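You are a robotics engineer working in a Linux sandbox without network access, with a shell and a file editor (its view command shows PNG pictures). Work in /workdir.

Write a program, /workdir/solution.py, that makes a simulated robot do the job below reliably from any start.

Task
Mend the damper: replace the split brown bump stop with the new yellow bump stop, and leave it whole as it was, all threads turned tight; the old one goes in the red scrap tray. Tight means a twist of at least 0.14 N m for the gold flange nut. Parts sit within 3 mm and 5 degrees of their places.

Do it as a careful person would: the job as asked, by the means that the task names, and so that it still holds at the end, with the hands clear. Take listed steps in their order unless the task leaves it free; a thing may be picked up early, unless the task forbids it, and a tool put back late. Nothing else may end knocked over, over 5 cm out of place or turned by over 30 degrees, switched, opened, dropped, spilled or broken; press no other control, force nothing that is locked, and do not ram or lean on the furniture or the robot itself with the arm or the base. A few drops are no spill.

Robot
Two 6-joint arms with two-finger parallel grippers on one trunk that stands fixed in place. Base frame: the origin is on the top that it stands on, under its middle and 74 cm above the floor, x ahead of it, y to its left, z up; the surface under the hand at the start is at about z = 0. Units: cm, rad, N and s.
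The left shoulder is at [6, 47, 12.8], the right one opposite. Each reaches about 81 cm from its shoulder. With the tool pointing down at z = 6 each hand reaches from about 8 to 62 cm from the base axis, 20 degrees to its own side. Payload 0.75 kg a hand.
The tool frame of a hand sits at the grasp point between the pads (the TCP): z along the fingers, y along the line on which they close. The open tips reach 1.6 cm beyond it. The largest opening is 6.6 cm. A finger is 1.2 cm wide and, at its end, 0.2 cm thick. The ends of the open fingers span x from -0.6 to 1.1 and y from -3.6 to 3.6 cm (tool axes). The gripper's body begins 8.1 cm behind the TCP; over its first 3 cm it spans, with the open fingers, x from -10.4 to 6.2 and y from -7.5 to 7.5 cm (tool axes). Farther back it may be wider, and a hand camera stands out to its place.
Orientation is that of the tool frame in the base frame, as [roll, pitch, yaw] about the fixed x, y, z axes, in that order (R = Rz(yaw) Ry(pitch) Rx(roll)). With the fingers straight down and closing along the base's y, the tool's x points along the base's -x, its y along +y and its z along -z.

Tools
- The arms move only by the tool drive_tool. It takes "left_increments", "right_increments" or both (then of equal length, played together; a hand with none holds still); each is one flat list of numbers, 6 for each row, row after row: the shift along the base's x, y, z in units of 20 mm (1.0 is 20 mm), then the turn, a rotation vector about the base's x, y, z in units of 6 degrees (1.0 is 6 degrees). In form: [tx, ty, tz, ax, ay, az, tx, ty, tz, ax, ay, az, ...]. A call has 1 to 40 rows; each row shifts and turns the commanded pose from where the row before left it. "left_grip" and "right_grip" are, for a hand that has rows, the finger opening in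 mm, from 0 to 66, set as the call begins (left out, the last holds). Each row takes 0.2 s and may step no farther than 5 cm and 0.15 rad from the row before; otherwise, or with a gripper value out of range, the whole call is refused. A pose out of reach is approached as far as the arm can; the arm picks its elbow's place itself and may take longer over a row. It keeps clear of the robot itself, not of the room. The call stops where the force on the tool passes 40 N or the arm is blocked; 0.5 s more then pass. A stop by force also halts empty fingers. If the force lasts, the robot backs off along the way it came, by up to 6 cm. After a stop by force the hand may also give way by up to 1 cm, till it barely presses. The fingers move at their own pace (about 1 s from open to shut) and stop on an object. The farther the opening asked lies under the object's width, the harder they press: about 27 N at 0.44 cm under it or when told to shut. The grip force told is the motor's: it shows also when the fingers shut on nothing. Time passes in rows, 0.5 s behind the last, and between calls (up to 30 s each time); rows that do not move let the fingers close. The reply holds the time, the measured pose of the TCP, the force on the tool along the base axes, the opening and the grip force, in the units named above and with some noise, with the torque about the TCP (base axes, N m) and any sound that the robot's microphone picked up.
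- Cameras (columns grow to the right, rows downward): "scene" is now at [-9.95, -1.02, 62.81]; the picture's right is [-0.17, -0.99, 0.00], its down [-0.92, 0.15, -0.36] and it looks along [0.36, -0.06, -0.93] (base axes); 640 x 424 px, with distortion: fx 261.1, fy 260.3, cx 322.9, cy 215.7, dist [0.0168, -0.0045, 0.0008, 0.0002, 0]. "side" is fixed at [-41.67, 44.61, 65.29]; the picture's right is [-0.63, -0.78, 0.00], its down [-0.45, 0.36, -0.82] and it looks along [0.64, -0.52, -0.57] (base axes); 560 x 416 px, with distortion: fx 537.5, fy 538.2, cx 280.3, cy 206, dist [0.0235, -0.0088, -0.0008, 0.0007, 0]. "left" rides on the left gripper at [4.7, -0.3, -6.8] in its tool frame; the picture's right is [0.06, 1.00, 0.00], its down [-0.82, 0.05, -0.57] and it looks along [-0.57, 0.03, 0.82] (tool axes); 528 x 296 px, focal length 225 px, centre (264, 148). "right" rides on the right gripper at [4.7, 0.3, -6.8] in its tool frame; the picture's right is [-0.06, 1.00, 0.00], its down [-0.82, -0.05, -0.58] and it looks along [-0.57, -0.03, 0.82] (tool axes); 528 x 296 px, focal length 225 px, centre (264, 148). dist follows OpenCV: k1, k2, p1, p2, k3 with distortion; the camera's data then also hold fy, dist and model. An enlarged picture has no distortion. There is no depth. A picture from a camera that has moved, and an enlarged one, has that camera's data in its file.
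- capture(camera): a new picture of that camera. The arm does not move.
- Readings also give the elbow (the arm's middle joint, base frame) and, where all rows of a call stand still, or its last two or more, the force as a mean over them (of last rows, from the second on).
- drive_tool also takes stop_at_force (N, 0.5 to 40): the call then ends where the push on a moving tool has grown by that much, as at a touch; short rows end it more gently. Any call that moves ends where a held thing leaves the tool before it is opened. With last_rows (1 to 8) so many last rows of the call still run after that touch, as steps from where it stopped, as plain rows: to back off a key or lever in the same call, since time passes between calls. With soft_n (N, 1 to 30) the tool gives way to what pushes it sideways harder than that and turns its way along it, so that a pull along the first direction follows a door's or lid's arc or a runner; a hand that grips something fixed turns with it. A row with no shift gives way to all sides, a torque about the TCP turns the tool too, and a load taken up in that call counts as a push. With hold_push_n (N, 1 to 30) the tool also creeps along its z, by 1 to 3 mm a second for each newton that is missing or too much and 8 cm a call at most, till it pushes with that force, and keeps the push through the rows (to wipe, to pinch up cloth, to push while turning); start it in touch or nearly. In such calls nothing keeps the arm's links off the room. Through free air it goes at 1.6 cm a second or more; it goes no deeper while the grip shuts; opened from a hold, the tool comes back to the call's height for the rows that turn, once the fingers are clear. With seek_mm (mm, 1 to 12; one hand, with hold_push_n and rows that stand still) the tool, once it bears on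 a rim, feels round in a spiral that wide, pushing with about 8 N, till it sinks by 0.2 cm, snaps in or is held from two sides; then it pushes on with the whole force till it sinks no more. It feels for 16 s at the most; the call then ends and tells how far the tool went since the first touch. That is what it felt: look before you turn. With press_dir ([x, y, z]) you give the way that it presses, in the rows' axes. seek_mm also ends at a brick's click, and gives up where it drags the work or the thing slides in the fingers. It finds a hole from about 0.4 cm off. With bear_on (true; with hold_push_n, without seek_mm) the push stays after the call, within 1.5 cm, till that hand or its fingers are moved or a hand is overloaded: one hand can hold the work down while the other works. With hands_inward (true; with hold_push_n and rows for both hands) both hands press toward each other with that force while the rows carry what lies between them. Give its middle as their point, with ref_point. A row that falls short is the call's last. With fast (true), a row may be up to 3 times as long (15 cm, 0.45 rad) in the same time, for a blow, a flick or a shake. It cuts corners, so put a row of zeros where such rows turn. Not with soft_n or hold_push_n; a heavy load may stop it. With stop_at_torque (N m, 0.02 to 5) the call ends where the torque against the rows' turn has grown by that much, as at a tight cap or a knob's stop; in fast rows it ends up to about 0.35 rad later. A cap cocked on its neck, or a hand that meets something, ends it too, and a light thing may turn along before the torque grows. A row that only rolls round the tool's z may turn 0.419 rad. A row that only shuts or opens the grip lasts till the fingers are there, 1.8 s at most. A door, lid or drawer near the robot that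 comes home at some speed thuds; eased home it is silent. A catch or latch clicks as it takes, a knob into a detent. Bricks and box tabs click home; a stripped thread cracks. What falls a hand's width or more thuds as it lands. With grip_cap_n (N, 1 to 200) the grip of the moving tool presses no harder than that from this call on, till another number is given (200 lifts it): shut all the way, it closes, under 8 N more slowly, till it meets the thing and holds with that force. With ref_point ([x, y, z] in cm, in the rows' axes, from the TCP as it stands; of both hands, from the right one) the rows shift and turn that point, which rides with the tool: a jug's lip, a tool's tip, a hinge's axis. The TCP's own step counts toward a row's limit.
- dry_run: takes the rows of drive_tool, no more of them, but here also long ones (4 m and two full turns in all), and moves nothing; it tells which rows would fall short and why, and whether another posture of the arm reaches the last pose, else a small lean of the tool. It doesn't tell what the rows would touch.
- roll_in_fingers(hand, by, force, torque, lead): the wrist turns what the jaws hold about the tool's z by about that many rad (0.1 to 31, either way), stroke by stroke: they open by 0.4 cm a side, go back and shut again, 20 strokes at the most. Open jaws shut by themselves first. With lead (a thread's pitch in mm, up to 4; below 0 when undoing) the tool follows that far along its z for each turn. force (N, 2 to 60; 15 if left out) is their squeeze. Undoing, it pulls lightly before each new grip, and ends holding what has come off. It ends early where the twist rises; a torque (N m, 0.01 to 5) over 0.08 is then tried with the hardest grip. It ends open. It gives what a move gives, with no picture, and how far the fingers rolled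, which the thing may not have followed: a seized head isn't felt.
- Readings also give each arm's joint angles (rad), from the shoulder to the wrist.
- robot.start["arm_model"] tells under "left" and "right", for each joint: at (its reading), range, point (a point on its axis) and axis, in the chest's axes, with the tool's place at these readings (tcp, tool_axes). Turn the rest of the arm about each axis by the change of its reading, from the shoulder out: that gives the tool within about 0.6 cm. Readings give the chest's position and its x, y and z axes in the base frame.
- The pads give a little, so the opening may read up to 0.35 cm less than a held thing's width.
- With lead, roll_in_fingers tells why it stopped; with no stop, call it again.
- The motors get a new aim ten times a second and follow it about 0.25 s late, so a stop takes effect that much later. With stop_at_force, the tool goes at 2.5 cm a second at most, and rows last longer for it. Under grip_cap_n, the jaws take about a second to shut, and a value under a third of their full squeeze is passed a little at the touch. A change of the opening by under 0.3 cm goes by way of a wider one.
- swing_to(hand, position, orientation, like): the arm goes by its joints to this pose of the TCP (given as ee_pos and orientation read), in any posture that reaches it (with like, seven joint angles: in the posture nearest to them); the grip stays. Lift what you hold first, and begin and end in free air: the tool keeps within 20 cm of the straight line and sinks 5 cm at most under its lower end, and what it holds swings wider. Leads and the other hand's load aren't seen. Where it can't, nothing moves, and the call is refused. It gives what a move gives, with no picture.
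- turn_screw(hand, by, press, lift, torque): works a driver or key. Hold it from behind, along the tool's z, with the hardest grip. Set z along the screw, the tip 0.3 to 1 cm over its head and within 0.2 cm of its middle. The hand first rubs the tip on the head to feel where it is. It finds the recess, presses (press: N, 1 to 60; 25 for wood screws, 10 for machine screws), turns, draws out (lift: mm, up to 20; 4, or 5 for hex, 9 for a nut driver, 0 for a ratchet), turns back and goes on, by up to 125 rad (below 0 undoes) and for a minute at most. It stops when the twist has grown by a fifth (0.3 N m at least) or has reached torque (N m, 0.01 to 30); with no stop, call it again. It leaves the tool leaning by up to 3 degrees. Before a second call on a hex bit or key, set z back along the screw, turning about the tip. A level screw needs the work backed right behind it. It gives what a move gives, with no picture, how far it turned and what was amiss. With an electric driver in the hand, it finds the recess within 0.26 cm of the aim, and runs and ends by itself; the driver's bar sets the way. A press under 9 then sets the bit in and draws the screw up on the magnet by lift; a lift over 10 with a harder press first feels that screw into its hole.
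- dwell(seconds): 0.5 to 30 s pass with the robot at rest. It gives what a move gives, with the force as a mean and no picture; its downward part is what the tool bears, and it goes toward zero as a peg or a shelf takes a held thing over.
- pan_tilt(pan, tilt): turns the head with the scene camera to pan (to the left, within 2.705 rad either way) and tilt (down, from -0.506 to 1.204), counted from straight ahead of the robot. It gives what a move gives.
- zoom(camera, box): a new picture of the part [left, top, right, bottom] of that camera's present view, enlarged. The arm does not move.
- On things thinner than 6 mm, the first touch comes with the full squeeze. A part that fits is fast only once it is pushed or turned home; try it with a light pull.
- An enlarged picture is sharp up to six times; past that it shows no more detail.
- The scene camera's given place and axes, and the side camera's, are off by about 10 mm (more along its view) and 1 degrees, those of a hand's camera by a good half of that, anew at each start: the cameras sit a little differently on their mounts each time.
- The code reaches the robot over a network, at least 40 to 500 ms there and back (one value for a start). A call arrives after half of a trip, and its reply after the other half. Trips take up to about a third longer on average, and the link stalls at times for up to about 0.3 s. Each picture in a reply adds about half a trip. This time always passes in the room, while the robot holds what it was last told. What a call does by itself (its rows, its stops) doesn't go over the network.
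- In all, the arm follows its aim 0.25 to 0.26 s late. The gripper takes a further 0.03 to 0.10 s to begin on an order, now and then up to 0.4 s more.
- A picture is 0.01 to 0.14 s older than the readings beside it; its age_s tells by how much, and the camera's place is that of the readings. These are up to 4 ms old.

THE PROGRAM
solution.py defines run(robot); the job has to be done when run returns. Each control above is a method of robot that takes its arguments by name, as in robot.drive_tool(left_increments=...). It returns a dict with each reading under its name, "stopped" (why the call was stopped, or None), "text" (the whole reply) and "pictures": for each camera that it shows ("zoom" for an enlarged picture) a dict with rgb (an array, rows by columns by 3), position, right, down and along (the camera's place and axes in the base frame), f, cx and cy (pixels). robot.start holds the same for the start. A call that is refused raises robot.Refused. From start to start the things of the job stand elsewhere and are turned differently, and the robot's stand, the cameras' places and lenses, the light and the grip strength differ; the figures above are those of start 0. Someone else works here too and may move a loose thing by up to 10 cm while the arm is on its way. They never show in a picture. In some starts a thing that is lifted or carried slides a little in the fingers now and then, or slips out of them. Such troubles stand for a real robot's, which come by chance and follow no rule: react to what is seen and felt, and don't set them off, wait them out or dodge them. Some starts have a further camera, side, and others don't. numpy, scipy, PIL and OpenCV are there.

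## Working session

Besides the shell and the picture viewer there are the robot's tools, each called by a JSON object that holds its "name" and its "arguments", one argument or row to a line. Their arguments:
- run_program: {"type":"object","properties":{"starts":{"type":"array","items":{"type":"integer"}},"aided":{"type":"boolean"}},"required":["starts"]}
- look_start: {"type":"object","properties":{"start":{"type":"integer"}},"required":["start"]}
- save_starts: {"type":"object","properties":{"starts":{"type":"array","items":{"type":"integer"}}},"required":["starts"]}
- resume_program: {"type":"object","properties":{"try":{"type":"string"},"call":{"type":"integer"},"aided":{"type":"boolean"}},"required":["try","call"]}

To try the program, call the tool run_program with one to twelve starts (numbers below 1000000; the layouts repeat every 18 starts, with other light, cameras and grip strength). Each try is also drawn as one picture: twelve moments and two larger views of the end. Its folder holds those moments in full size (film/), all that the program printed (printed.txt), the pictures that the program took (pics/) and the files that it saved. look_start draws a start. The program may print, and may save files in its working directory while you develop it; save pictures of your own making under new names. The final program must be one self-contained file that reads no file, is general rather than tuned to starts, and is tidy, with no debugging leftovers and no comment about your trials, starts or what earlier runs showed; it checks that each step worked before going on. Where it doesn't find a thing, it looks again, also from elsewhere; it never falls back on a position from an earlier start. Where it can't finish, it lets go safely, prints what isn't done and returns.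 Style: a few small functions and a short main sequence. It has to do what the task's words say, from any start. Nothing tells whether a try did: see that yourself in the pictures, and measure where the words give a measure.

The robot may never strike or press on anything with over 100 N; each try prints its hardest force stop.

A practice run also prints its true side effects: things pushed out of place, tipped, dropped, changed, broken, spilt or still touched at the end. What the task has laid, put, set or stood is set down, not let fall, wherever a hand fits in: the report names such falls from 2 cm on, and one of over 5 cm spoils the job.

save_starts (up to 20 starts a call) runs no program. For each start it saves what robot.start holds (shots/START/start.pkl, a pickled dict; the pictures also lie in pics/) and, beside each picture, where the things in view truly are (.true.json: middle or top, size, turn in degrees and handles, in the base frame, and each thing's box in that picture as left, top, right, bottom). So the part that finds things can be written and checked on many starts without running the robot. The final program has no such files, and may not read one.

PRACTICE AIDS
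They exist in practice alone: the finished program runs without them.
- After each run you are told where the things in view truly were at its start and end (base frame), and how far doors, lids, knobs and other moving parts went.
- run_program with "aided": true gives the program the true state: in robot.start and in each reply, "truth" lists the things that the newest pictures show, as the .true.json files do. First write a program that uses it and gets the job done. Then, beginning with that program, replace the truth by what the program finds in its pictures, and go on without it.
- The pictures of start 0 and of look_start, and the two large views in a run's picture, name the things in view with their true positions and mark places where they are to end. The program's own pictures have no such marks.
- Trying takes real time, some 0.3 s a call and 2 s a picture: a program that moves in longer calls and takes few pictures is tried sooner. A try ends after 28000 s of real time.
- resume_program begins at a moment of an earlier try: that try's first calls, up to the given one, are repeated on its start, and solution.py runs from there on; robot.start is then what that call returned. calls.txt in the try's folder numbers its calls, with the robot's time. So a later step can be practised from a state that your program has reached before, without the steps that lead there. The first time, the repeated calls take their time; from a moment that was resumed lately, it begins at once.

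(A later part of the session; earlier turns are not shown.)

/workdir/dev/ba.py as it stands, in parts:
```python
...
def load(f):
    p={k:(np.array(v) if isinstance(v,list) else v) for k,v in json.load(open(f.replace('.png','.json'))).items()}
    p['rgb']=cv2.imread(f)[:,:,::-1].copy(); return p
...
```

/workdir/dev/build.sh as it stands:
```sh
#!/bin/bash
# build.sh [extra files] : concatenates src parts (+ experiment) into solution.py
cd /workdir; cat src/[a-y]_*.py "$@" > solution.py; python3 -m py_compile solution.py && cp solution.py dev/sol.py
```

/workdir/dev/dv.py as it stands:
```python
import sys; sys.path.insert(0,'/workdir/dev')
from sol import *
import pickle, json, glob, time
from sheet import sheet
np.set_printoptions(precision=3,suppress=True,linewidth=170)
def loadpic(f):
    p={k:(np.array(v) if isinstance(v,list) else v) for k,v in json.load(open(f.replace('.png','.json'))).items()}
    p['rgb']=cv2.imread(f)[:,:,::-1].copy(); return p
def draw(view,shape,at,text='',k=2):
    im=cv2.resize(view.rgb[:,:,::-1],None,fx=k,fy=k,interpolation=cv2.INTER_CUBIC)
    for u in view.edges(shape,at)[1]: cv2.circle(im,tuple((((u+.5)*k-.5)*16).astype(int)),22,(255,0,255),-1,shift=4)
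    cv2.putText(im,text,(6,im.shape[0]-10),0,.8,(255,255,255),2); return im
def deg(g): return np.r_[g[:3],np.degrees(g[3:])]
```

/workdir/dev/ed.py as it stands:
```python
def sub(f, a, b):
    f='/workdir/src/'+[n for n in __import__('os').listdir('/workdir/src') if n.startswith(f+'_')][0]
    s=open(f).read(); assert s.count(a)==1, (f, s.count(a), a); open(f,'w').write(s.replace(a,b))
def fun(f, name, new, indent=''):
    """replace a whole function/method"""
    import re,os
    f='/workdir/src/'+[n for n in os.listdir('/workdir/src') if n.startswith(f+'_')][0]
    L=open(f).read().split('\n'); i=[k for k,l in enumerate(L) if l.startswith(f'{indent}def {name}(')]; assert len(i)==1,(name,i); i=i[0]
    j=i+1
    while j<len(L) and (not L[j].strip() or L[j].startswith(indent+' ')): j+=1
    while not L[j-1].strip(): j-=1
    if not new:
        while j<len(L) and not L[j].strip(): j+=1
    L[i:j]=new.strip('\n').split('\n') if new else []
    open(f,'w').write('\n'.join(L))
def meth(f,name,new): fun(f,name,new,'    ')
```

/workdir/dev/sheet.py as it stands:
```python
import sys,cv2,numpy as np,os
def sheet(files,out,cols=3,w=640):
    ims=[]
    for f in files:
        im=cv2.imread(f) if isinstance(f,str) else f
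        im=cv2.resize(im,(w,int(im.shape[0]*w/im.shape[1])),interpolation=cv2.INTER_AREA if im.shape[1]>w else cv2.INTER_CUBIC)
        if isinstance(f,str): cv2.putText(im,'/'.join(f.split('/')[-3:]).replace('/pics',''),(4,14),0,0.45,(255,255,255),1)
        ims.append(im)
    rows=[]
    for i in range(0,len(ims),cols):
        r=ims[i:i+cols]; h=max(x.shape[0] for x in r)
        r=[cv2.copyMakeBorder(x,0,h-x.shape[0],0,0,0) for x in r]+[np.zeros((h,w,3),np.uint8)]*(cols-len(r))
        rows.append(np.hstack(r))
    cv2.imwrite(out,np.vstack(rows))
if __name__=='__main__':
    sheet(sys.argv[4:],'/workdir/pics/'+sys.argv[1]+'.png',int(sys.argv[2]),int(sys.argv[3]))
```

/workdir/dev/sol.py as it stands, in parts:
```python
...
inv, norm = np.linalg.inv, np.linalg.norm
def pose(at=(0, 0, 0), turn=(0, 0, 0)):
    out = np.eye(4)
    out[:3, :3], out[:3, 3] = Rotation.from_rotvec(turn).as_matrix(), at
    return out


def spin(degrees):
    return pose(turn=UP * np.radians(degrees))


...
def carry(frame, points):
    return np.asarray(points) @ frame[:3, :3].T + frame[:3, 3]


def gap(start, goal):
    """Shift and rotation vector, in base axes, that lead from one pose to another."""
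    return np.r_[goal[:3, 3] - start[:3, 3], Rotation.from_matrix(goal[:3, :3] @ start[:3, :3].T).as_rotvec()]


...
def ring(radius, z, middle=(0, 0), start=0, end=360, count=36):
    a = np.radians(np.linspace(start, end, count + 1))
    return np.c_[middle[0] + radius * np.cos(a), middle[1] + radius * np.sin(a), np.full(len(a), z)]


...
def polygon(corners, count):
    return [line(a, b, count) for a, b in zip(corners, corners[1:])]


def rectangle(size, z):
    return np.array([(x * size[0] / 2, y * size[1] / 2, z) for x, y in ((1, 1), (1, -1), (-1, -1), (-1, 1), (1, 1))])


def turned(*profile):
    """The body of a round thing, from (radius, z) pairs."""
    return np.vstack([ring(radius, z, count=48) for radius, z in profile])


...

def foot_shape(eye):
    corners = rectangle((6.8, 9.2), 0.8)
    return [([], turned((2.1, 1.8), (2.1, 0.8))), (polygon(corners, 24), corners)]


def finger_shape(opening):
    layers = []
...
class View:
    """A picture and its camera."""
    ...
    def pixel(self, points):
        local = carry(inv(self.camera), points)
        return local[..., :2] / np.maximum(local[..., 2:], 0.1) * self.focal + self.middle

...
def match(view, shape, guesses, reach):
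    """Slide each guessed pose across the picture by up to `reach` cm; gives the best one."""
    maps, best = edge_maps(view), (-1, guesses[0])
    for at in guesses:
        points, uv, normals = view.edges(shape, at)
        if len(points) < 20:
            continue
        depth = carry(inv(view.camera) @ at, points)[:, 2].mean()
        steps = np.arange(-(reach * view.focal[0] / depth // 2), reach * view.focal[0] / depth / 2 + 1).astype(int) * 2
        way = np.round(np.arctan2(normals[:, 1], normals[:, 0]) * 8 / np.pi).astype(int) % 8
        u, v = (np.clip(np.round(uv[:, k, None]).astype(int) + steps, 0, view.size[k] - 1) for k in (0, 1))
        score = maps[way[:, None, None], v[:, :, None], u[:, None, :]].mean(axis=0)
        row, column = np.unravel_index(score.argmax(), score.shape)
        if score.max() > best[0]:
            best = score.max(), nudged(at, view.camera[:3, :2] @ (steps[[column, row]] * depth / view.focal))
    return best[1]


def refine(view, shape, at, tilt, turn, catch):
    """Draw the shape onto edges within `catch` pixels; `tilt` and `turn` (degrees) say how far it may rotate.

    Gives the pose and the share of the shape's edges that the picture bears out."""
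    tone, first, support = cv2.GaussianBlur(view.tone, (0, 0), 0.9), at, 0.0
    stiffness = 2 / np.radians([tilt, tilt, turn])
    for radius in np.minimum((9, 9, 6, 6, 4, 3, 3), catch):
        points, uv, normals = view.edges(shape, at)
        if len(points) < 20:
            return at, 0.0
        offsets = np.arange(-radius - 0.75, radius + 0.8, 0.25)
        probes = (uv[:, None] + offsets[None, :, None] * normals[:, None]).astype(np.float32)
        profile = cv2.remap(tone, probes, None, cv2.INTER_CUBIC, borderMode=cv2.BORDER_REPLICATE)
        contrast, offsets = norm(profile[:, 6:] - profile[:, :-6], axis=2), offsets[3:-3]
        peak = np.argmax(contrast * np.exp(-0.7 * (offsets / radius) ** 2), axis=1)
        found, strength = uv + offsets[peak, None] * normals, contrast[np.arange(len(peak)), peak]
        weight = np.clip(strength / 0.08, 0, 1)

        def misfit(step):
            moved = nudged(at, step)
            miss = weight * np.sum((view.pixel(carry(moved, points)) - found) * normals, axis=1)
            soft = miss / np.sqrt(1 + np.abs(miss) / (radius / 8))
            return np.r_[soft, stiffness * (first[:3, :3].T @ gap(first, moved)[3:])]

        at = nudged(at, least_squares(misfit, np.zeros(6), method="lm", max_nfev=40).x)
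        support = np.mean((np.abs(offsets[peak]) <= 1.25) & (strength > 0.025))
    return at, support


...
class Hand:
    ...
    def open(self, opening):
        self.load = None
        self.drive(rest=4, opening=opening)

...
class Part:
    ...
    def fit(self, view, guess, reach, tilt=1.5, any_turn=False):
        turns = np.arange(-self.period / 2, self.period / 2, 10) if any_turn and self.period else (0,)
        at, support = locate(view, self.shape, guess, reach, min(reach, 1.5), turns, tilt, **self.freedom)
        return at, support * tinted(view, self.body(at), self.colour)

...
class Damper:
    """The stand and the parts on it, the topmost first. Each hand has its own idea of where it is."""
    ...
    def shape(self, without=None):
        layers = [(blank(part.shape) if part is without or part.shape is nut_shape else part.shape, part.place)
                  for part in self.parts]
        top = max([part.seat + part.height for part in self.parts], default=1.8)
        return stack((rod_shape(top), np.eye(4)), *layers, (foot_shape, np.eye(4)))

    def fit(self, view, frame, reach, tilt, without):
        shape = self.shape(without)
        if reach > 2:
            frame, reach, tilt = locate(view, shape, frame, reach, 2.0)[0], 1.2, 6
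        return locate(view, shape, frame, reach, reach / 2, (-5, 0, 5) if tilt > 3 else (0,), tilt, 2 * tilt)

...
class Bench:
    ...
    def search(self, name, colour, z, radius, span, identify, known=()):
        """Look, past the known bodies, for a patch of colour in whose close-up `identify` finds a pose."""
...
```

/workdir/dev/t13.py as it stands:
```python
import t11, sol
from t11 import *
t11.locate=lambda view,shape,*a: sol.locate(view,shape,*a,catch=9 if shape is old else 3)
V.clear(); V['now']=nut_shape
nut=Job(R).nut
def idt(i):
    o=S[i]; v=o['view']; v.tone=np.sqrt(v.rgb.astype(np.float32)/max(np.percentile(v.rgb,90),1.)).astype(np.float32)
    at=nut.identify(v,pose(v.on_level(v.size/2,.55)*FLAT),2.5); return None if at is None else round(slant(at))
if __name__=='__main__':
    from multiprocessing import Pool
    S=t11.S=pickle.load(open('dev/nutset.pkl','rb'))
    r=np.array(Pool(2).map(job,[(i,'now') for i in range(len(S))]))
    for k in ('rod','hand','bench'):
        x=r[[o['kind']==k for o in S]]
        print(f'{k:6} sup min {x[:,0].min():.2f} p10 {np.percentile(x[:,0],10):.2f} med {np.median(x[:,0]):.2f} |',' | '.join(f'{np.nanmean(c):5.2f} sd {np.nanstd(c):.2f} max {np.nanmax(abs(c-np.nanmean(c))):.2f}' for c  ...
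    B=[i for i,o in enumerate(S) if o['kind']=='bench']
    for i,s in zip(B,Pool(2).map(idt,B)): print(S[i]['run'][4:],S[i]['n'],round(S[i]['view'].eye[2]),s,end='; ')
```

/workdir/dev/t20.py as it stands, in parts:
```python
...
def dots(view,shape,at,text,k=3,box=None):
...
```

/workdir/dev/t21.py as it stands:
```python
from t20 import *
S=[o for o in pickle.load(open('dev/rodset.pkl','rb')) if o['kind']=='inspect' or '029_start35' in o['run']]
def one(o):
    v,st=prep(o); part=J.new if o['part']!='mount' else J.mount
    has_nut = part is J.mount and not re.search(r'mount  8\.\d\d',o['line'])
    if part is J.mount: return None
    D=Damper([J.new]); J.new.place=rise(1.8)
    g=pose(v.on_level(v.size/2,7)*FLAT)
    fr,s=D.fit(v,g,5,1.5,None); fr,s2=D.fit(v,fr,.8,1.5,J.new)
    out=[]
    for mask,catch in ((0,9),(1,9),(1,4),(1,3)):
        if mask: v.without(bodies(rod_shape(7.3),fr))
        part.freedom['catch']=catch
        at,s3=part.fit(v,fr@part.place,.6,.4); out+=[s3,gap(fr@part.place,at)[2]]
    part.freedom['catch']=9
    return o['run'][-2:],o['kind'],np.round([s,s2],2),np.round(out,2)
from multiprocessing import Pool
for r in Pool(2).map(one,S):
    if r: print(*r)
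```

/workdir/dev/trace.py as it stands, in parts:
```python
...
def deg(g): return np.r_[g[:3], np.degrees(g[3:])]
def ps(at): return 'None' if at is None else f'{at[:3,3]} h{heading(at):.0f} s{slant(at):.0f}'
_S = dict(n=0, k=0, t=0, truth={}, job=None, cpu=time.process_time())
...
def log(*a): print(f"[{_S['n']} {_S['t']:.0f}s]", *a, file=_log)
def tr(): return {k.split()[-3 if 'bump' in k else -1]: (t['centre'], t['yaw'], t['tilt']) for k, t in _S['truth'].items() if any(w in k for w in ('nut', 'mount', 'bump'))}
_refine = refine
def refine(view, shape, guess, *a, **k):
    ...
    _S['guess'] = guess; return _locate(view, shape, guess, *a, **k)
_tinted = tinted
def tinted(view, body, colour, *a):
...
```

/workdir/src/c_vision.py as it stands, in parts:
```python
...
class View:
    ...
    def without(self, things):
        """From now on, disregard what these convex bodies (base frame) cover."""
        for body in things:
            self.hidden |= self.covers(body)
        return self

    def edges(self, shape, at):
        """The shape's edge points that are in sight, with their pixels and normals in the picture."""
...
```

View /workdir/pics/a.png

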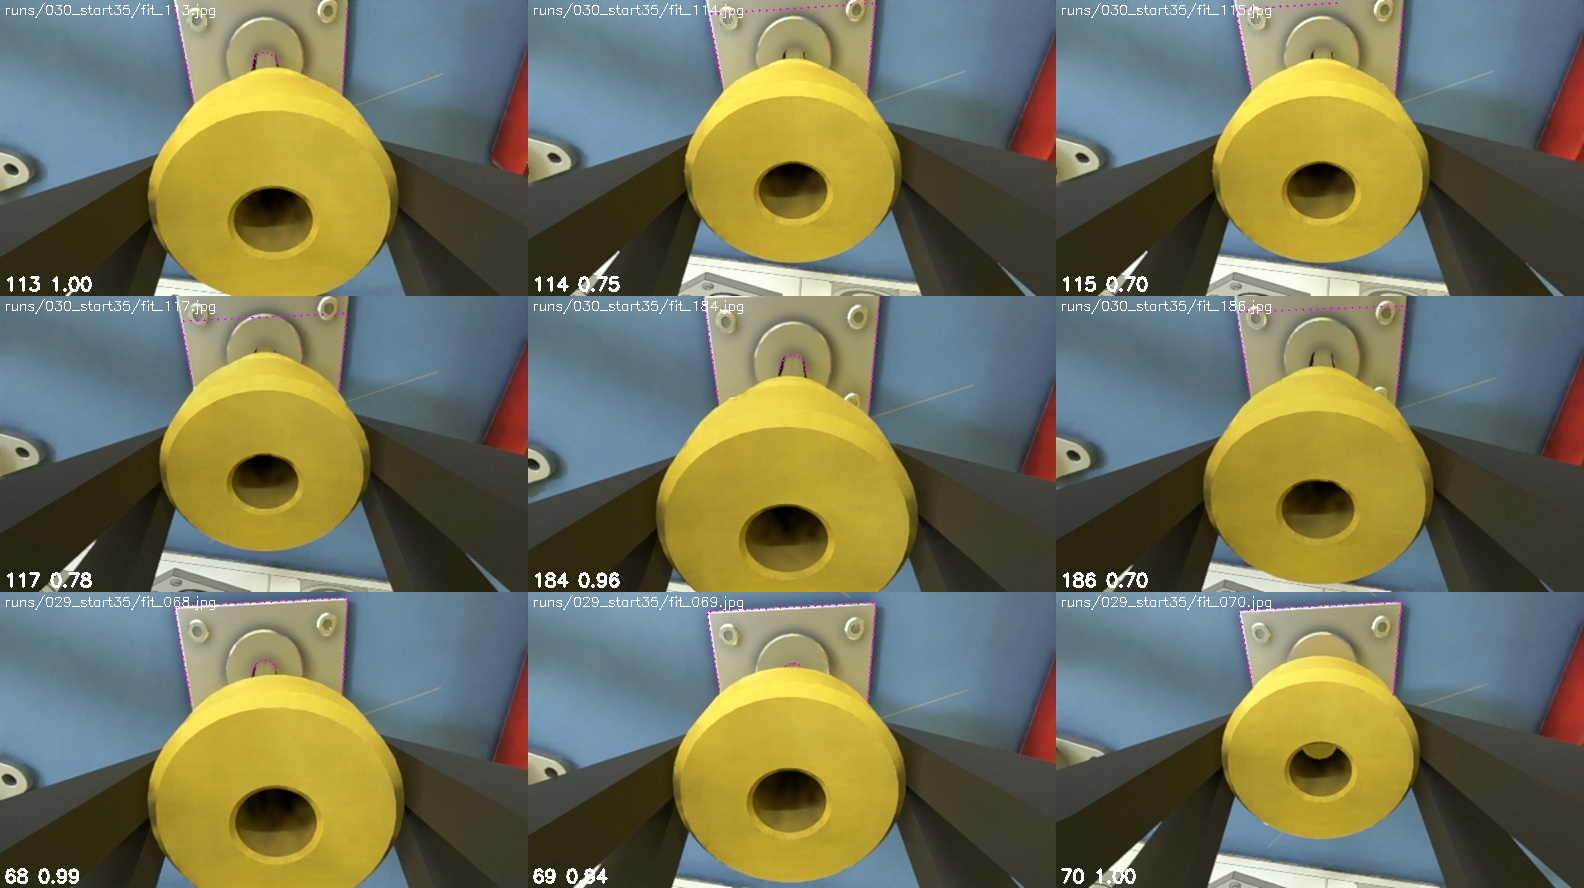

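```bash
cd /workdir && dev/build.sh && cat > dev/t23.py <<'EOF'
from t20 import *
from t7 import pics
def rawpic(run,k,cache={}):
    if run not in cache: cache[run]={p:cv2.resize(cv2.imread(p),(66,37),interpolation=cv2.INTER_AREA).astype(int) for p in sorted(glob.glob(f'runs/{run}/pics/*_zoom.png'))}
    s=cv2.resize(cv2.imread(f'runs/{run}/fit_{k:03d}.jpg'),(66,37),interpolation=cv2.INTER_AREA).astype(int)
    return min(cache[run],key=lambda p:np.abs(cache[run][p]-s).mean())
if __name__=='__main__':
    out=[]
    for run in ('030_start35','027_start21'):
        L=open(f'runs/{run}/trace.txt').read().split('\n')
        for i,l in enumerate(L):
            if 'recheck right yellow stop []' in l:
                j=i
                while 'draw_back' not in L[j]: j-=1
                ks=[int(re.search(r'fit(\d+)',x).group(1)) for x in L[j:i] if ' fit' in x]
                for k in (ks[-15] if len(ks)>15 else ks[-1],ks[-1]): out.append(rawpic(run,k))
    out=sorted(set(out)); print(out)
    D=Damper([]); F=[]; ims=[]
    for p in out:
        v=View(loadpic(p)); g=pose((19,-10,0)) if '35' in p else pose((23,-5,0))
        fr,s=D.fit(v,g,5,1.5,None); fr,s=D.fit(v,fr,1,1.5,None); print(p,s); 
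        if s>.8: F.append((v,fr)); ims.append(dots(v,D.shape(),fr,'',4))
    def contrast(pts):
        tot=[]
        for v,fr in F:
            e=v.pixel(carry(fr,pts)); n=np.diff(e,axis=0)[:,::-1]*[1,-1]; n/=norm(n,axis=1)[:,None]; m=(e[1:]+e[:-1])/2
            t=cv2.GaussianBlur(v.tone,(0,0),.7)
            a,b=(cv2.remap(t,(m+s*.6*n)[None].astype(np.float32),None,cv2.INTER_CUBIC)[0] for s in (1,-1))
            tot.append(np.minimum(norm(a-b,axis=1),.1).mean())
        return np.mean(tot)
    print('seat'); R_=np.arange(1.8,2.25,.04); print('    ',R_)
    for z in np.arange(1.6,2.05,.05): print(round(z,2),(np.array([contrast(ring(r,z)) for r in R_])*1000).round().astype(int))
    cv2.imwrite('pics/a.png',np.hstack(ims[:3]))
    pickle.dump(F,open('dev/foot.pkl','wb'))
EOF
OMP_NUM_THREADS=1 python3 dev/t23.py
```

```text
['runs/027_start21/pics/271_zoom.png', 'runs/030_start35/pics/315_zoom.png', 'runs/030_start35/pics/317_zoom.png', 'runs/030_start35/pics/398_zoom.png', 'runs/030_start35/pics/400_zoom.png']
runs/027_start21/pics/271_zoom.png 0.952054794520548
runs/030_start35/pics/315_zoom.png 0.9459459459459459
runs/030_start35/pics/317_zoom.png 0.9396551724137931
runs/030_start35/pics/398_zoom.png 0.958904109589041
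runs/030_start35/pics/400_zoom.png 0.9396551724137931
seat
     [1.8  1.84 1.88 1.92 1.96 2.   2.04 2.08 2.12 2.16 2.2  2.24]
1.6 [14 14 15 22 34 50 58 65 78 84 78 56]
1.65 [14 14 15 21 34 50 61 67 80 83 76 53]
1.7 [14 14 14 20 33 50 64 67 81 82 74 51]
1.75 [14 14 14 19 32 51 67 67 81 81 71 50]
1.8 [14 13 14 18 32 53 70 68 81 79 67 50]
1.85 [14 13 14 17 31 55 72 71 80 76 64 49]
1.9 [14 13 14 17 31 58 73 73 78 74 62 49]
1.95 [13 13 14 17 32 61 74 74 74 71 59 49]
2.0 [13 13 14 17 33 63 74 74 68 68 57 49]
```

View /workdir/pics/a.png

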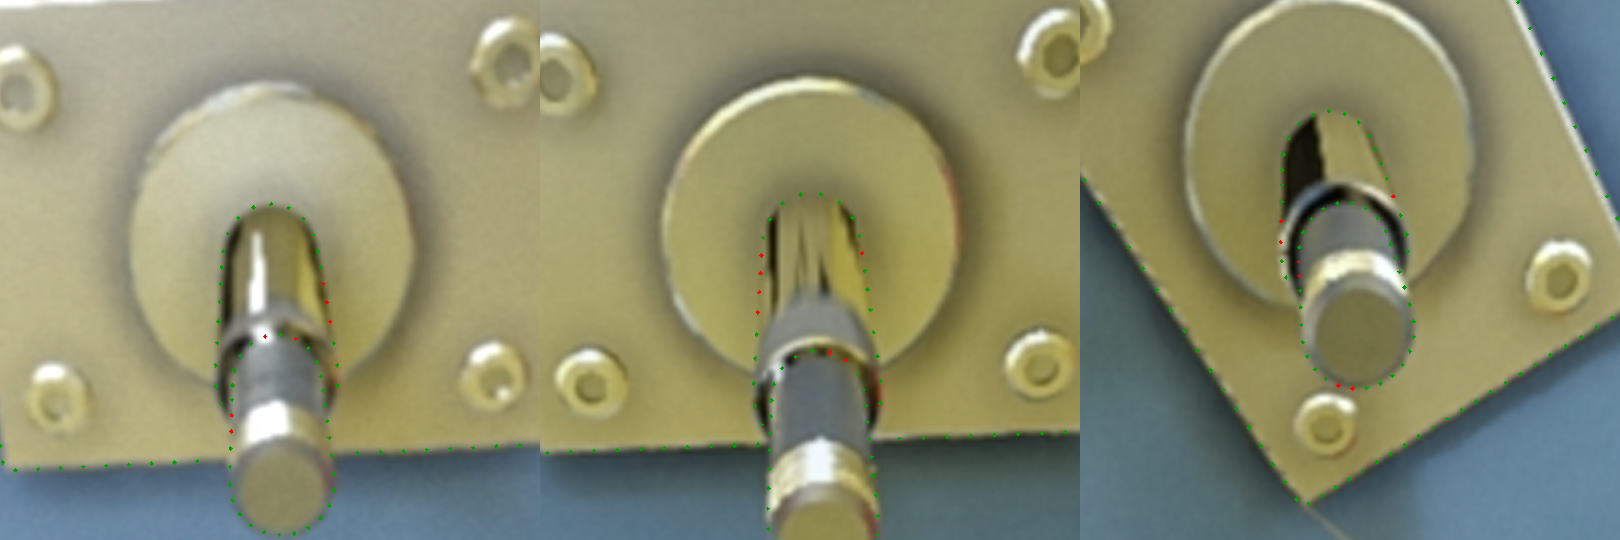

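```bash
cd /workdir && cat > dev/t24.py <<'EOF'
from dv import *
F=pickle.load(open('dev/foot.pkl','rb')); T=[cv2.GaussianBlur(v.tone,(0,0),.7) for v,_ in F]
def contrast(pts):
    tot=[]
    for (v,fr),t in zip(F,T):
        e=v.pixel(carry(fr,pts)); n=np.diff(e,axis=0)[:,::-1]*[1,-1]; n/=norm(n,axis=1)[:,None]; m=(e[1:]+e[:-1])/2
        a,b=(cv2.remap(t,(m+s*.6*n)[None].astype(np.float32),None,cv2.INTER_CUBIC)[0] for s in (1,-1))
        tot.append(np.minimum(norm(a-b,axis=1),.15).mean())
    return np.mean(tot)
res=[]
for x in np.arange(2.2,2.6,.05):
  for y in np.arange(3.4,3.8,.05):
    for z in (.8,.9,1.,1.1,1.2):
      for r in (.22,.26,.3,.34,.42,.46,.5,.54):
        res.append((np.mean([contrast(ring(r,z,(sx*x,sy*y),count=16)) for sx in (1,-1) for sy in (1,-1)]),x,y,z,r))
res=np.array(sorted(res)[::-1]); print(res[res[:,4]>.4][:6]); print(res[res[:,4]<.4][:6])
EOF
OMP_NUM_THREADS=1 python3 dev/t24.py
```

```text
[[0.086 2.2   3.5   1.    0.54 ]
 [0.085 2.25  3.55  0.8   0.54 ]
 [0.085 2.25  3.5   0.9   0.54 ]
 [0.084 2.2   3.5   0.9   0.54 ]
 [0.083 2.25  3.55  0.9   0.54 ]
 [0.082 2.25  3.4   1.    0.42 ]]
[[0.098 2.2   3.5   1.2   0.26 ]
 [0.094 2.2   3.55  1.2   0.26 ]
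 [0.094 2.2   3.5   1.2   0.3  ]
 [0.093 2.2   3.55  1.1   0.26 ]
 [0.092 2.2   3.5   1.1   0.3  ]
 [0.09  2.2   3.55  1.1   0.3  ]]
```

```bash
cd /workdir && cp dev/sol.py dev/sol_old.py && cat > /tmp/p.py <<'EOF'
import sys; sys.path.insert(0,'dev')
from ed import *
fun('b','foot_shape','''
def foot_shape(eye):
    corners = rectangle((6.8, 9.2), 0.8)
    sockets = [ring(0.27, 1.2, bolt, count=10) for bolt in rectangle((4.4, 7.0), 0)[:4]]
    return [([ring(2.15, 1.7)], turned((2.15, 1.7), (2.1, 1.2))), (polygon(corners, 24) + sockets, corners)]
''')
sub('c','''        row, column = np.unravel_index''','''        score -= 0.03 * (steps[:, None] ** 2 + steps ** 2) / max(steps[-1], 1) ** 2     # in doubt, stay put
        row, column = np.unravel_index''')
sub('c','''    stiffness = 2 / np.radians([tilt, tilt, turn])
''','''    stiffness = 2 / np.r_[1, 1, 1, np.radians([tilt, tilt, turn])]
''')
sub('c','''            return np.r_[soft, stiffness * (first[:3, :3].T @ gap(first, moved)[3:])]''','''            return np.r_[soft, stiffness * gap(np.eye(4), inv(first) @ moved)]''')
EOF
python3 /tmp/p.py; dev/build.sh; cat > dev/t25.py <<'EOF'
from t23 import *
import sol_old, sol
for run,ks in (('030_start35',(107,111,113,115,117,121,125,127,131)),('030_start35',(176,180,184,186,188,190,194)),('029_start35',(63,65,68,69,70,71,72,73,74))):
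  for M in (sol_old,sol):
    fr=None; out=[]
    for k in ks:
        v=M.View(loadpic(rawpic(run,k))); hsv=cv2.cvtColor(v.rgb,cv2.COLOR_RGB2HSV)
        m=((hsv[...,1]>150)&(hsv[...,0]<35)|(hsv[...,2]<75)).astype(np.uint8)
        v.hidden=cv2.dilate(cv2.morphologyEx(cv2.morphologyEx(m,cv2.MORPH_OPEN,np.ones((9,9))),cv2.MORPH_CLOSE,np.ones((45,45))),np.ones((7,7)))>0
        D=M.Damper([])
        if fr is None: fr,s=D.fit(v,pose((19.3,-10,0))@spin(3),2.5,1.5,None)
        fr,s=D.fit(v,fr,.8,.5,None); out.append(f'{fr[0,3]:.2f},{fr[1,3]:.2f},{fr[2,3]:.2f}/{s:.2f}')
    print(M.__name__[:7].ljust(8),*out)
EOF
OMP_NUM_THREADS=1 python3 dev/t25.py; OMP_NUM_THREADS=1 python3 dev/t21.py;  OMP_NUM_THREADS=1 python3 dev/t13.py | head -3; df -h /workdir | tail -1
```

```text
sol_old  18.34,-10.09,0.97/0.95 18.34,-10.12,0.93/0.93 18.24,-10.15,0.92/0.93 18.03,-10.09,0.90/0.92 -4.05,-11.30,1.78/0.00 -4.05,-11.30,1.78/0.00 -4.05,-11.30,1.78/0.00 -4.05,-11.30,1.78/0.00 -4.05,-11.30,1.78/0.00
sol      18.40,-10.09,0.89/0.99 18.17,-10.12,0.88/0.97 18.11,-10.14,0.84/0.98 17.98,-10.07,0.85/0.99 17.96,-10.08,0.87/0.97 17.84,-10.04,0.82/0.85 17.77,-10.03,0.85/0.91 17.73,-10.01,0.86/0.84 17.62,-9.96,0.84/0.86
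sol_old  18.32,-10.18,0.97/0.91 18.34,-10.09,0.86/0.98 18.31,-10.10,0.86/1.00 18.21,-10.08,0.84/1.00 18.67,-10.03,0.82/0.64 18.95,-10.02,0.85/0.75 18.86,-9.98,0.83/0.75
sol      18.28,-10.18,0.94/0.90 18.14,-10.10,0.87/0.98 18.14,-10.10,0.84/0.98 18.02,-10.09,0.84/1.00 17.95,-10.07,0.84/1.00 17.94,-10.07,0.83/0.98 17.87,-10.03,0.85/0.95
sol_old  18.39,-10.13,0.92/0.99 18.27,-10.13,0.82/0.95 18.23,-10.17,0.85/0.97 18.13,-10.10,0.86/0.95 17.99,-10.04,0.86/0.97 17.87,-10.03,0.85/0.98 17.79,-10.08,0.76/0.93 17.73,-10.00,0.85/0.97 17.69,-9.99,0.87/0.98
sol      18.38,-10.13,0.90/0.98 18.26,-10.13,0.81/0.99 18.22,-10.18,0.84/0.99 18.12,-10.10,0.85/0.93 17.99,-10.05,0.87/0.96 17.86,-10.04,0.85/0.95 17.78,-10.03,0.77/0.90 17.72,-9.99,0.86/0.97 17.69,-9.99,0.87/0.96
18 inspect [0.86 0.81] [0.86 0.26 0.98 0.23 0.98 0.23 0.98 0.23]
19 inspect [0.86 0.9 ] [0.77 0.27 0.88 0.22 0.88 0.22 0.88 0.22]
20 inspect [0.96 0.92] [0.9  0.2  0.97 0.2  0.97 0.2  0.97 0.2 ]
21 inspect [0.88 0.85] [0.84 0.22 1.   0.21 1.   0.21 1.   0.21]
22 inspect [0.91 0.92] [0.81 0.24 0.94 0.21 0.94 0.21 0.94 0.21]
23 inspect [0.86 0.84] [0.88 0.27 1.   0.26 1.   0.26 1.   0.26]
24 inspect [0.89 0.86] [0.84 0.28 1.   0.25 1.   0.26 0.98 0.26]
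25 inspect [0.87 0.85] [0.89 0.25 1.   0.23 1.   0.24 0.99 0.24]
26 inspect [0.89 0.87] [0.9  0.32 1.   0.3  1.   0.29 1.   0.29]
27 inspect [0.93 0.88] [0.83 0.24 1.   0.23 1.   0.23 1.   0.23]
28 inspect [0.92 0.88] [0.8  0.19 1.   0.2  1.   0.21 1.   0.21]
29 inspect [0.91 0.86] [0.78 0.15 1.   0.16 1.   0.15 1.   0.15]
30 inspect [0.85 0.87] [0.76 0.25 0.82 0.22 0.82 0.22 0.82 0.22]
31 inspect [0.86 0.87] [0.89 0.18 0.94 0.18 0.94 0.18 0.94 0.18]
32 inspect [0.86 0.85] [0.9  0.23 0.94 0.23 0.94 0.23 0.94 0.23]
33 inspect [0.85 0.89] [0.81 0.26 0.85 0.25 0.86 0.27 0.84 0.27]
34 inspect [0.84 0.87] [0.81 0.23 0.89 0.21 0.89 0.21 0.89 0.21]
35 inspect [0.88 0.9 ] [0.82 0.18 0.9  0.16 0.9  0.16 0.9  0.16]
35 recheck [0.86 0.87] [0.77 0.25 0.74 0.41 0.74 0.41 0.74 0.41]
35 recheck [0.86 0.86] [0.78 0.25 0.84 0.25 0.84 0.25 0.84 0.25]
35 recheck [0.87 0.88] [0.78 0.18 0.82 0.22 0.82 0.22 0.82 0.22]
35 recheck [0.89 0.91] [0.78 0.24 0.85 0.22 0.86 0.22 0.85 0.22]
35 recheck [0.86 0.9 ] [0.77 0.22 0.87 0.25 0.87 0.25 0.87 0.25]
42 inspect [0.88 0.86] [0.9  0.22 0.95 0.22 0.95 0.22 0.95 0.22]
43 inspect [0.82 0.83] [0.82 0.26 0.89 0.24 0.9  0.24 0.89 0.24]
44 inspect [0.83 0.85] [0.81 0.27 0.86 0.26 0.86 0.26 0.86 0.26]
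45 inspect [0.89 0.92] [0.78 0.23 0.87 0.21 0.85 0.2  0.85 0.2 ]
46 inspect [0.85 0.84] [0.77 0.24 0.86 0.27 0.85 0.27 0.85 0.27]
47 inspect [0.8  0.82] [0.81 0.27 0.84 0.27 0.83 0.24 0.83 0.24]
rod    sup min 0.73 p10 0.84 med 0.90 |  0.05 sd 0.05 max 0.12 |  0.04 sd 0.10 max 0.53 |  0.05 sd 1.77 max 9.64
hand   sup min 0.84 p10 0.88 med 0.93 | -0.00 sd 0.12 max 0.33 |  0.00 sd 0.12 max 0.29 | -0.08 sd 0.51 max 1.12
bench  sup min 0.49 p10 0.86 med 0.91 |  0.05 sd 0.06 max 0.44 | -0.05 sd 0.19 max 1.34 | -0.19 sd 0.63 max 1.95
/dev/vda        252G  4.3G   77G   6% /Exception ignored on flushing sys.stdout:
BrokenPipeError: [Errno 32] Broken pipe
```

```bash
cd /workdir && for w in 3 1000; do sed -i "s/stiffness = 2 \/ np.r_\[[0-9, ]*, np.radians/stiffness = 2 \/ np.r_[$w, $w, $w, np.radians/" src/c_vision.py; dev/build.sh; grep -n "stiffness =" solution.py; OMP_NUM_THREADS=1 python3 dev/t13.py 2>/dev/null | head -3;  OMP_NUM_THREADS=1 python3 dev/t25.py | grep "^sol "; done
```

```text
272:    stiffness = 2 / np.r_[3, 3, 3, np.radians([tilt, tilt, turn])]
rod    sup min 0.72 p10 0.84 med 0.90 |  0.04 sd 0.05 max 0.12 |  0.04 sd 0.10 max 0.54 |  0.05 sd 1.74 max 9.38
hand   sup min 0.83 p10 0.89 med 0.93 | -0.00 sd 0.11 max 0.33 |  0.00 sd 0.12 max 0.29 | -0.09 sd 0.49 max 1.03
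bench  sup min 0.41 p10 0.85 med 0.91 |  0.04 sd 0.02 max 0.05 | -0.03 sd 0.08 max 0.21 | -0.16 sd 0.66 max 1.97
sol      18.40,-10.09,0.89/0.99 18.17,-10.12,0.87/0.98 18.11,-10.14,0.84/0.98 17.98,-10.07,0.85/0.99 17.96,-10.08,0.87/0.97 17.83,-10.04,0.82/0.85 17.77,-10.03,0.85/0.91 17.73,-10.01,0.86/0.84 17.62,-9.96,0.84/0.86
sol      18.28,-10.18,0.94/0.89 18.14,-10.10,0.87/0.98 18.13,-10.10,0.84/0.98 18.02,-10.09,0.84/1.00 17.95,-10.06,0.84/1.00 17.94,-10.07,0.83/0.98 17.87,-10.03,0.85/0.94
sol      18.38,-10.13,0.90/0.98 18.25,-10.13,0.81/1.00 18.21,-10.18,0.84/0.99 18.11,-10.10,0.85/0.93 17.98,-10.05,0.86/0.95 17.86,-10.04,0.85/0.95 17.78,-10.02,0.76/0.91 17.72,-10.00,0.86/0.97 17.68,-9.99,0.87/0.96
272:    stiffness = 2 / np.r_[1000, 1000, 1000, np.radians([tilt, tilt, turn])]
rod    sup min 0.74 p10 0.84 med 0.90 |  0.04 sd 0.05 max 0.12 |  0.04 sd 0.10 max 0.56 |  0.07 sd 1.74 max 9.60
hand   sup min 0.84 p10 0.88 med 0.93 | -0.00 sd 0.11 max 0.33 |  0.00 sd 0.12 max 0.29 | -0.08 sd 0.52 max 1.22
bench  sup min 0.45 p10 0.85 med 0.91 |  0.05 sd 0.05 max 0.36 | -0.02 sd 0.12 max 0.76 | -0.10 sd 0.64 max 2.12
sol      18.40,-10.09,0.89/0.99 18.18,-10.12,0.89/0.97 18.12,-10.14,0.83/0.98 17.98,-10.07,0.86/0.99 17.96,-10.08,0.88/0.97 17.84,-10.04,0.82/0.85 17.77,-10.03,0.85/0.91 17.74,-10.01,0.85/0.84 17.63,-9.97,0.84/0.86
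sol      18.28,-10.18,0.94/0.90 18.14,-10.10,0.87/0.98 18.14,-10.10,0.85/0.99 18.02,-10.09,0.84/1.00 17.95,-10.06,0.84/0.99 17.94,-10.07,0.83/0.98 17.87,-10.03,0.86/0.94
sol      18.38,-10.13,0.90/0.97 18.26,-10.13,0.81/0.99 18.22,-10.18,0.84/0.99 18.12,-10.10,0.85/0.93 17.99,-10.05,0.87/0.95 17.86,-10.04,0.85/0.95 17.79,-10.03,0.78/0.93 17.72,-9.99,0.86/0.97 17.69,-9.99,0.87/0.96
```

```bash
cd /workdir && sed -i "s/stiffness = 2 \/ np.r_\[[0-9, ]*, np.radians/stiffness = 2 \/ np.r_[3, 3, 3, np.radians/" src/c_vision.py && python3 - <<'EOF'
s=open('dev/trace.py').read()
a=s.index('_refine = refine'); b=s.index('_tinted = tinted')
s=s[:a]+'''def _show(view, shape, at, s, g=None):
    _S['k'] += 1
    im = view.rgb[:, :, ::-1].copy()
    for u in view.edges(shape, at)[1]: cv2.circle(im, tuple((u * 16).astype(int)), 12, (255, 0, 255), -1, shift=4)
    cv2.putText(im, f"{_S['k']} {s:.2f}", (4, im.shape[0] - 6), 0, .6, (255, 255, 255), 2); cv2.imwrite(f"fit_{_S['k']:03d}.jpg", im)
    log(f"   fit{_S['k']} {getattr(shape, '__name__', '')[:5]} {s:.2f}", deg(gap(g, at)) if g is not None else ps(at))
_refine = refine
def refine(view, shape, guess, *a, **k):
    at, s = _refine(view, shape, guess, *a, **k)
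    if not _S.get('in'): _show(view, shape, at, s)
    return at, s
_locate = locate
def locate(view, shape, guess, *a, **k):
    _S['in'] = 1; at, s = _locate(view, shape, guess, *a, **k); _S['in'] = 0
    _show(view, shape, at, s, guess)
    d = _S['job'].damper
    pickle.dump(dict(k=_S['k'], name=shape.__name__, png=cv2.imencode('.png', view.rgb)[1], hidden=np.packbits(view.hidden), camera=view.camera, focal=view.focal, middle=view.middle,
                     guess=guess, a=a, kw=k, at=at, s=s, parts=[(p.name, p.place) for p in d.parts], without=_S.get('without')), open(f"fit_{_S['k']:03d}.pkl", 'wb'))
    return at, s
_dfit = Damper.fit
def _df(self, view, frame, reach, tilt, without):
    _S['without'] = without and without.name; return _dfit(self, view, frame, reach, tilt, without)
Damper.fit = _df
'''+s[b:]
open('dev/trace.py','w').write(s)
EOF
dev/build.sh dev/trace.py
```

```text
(no output)
```

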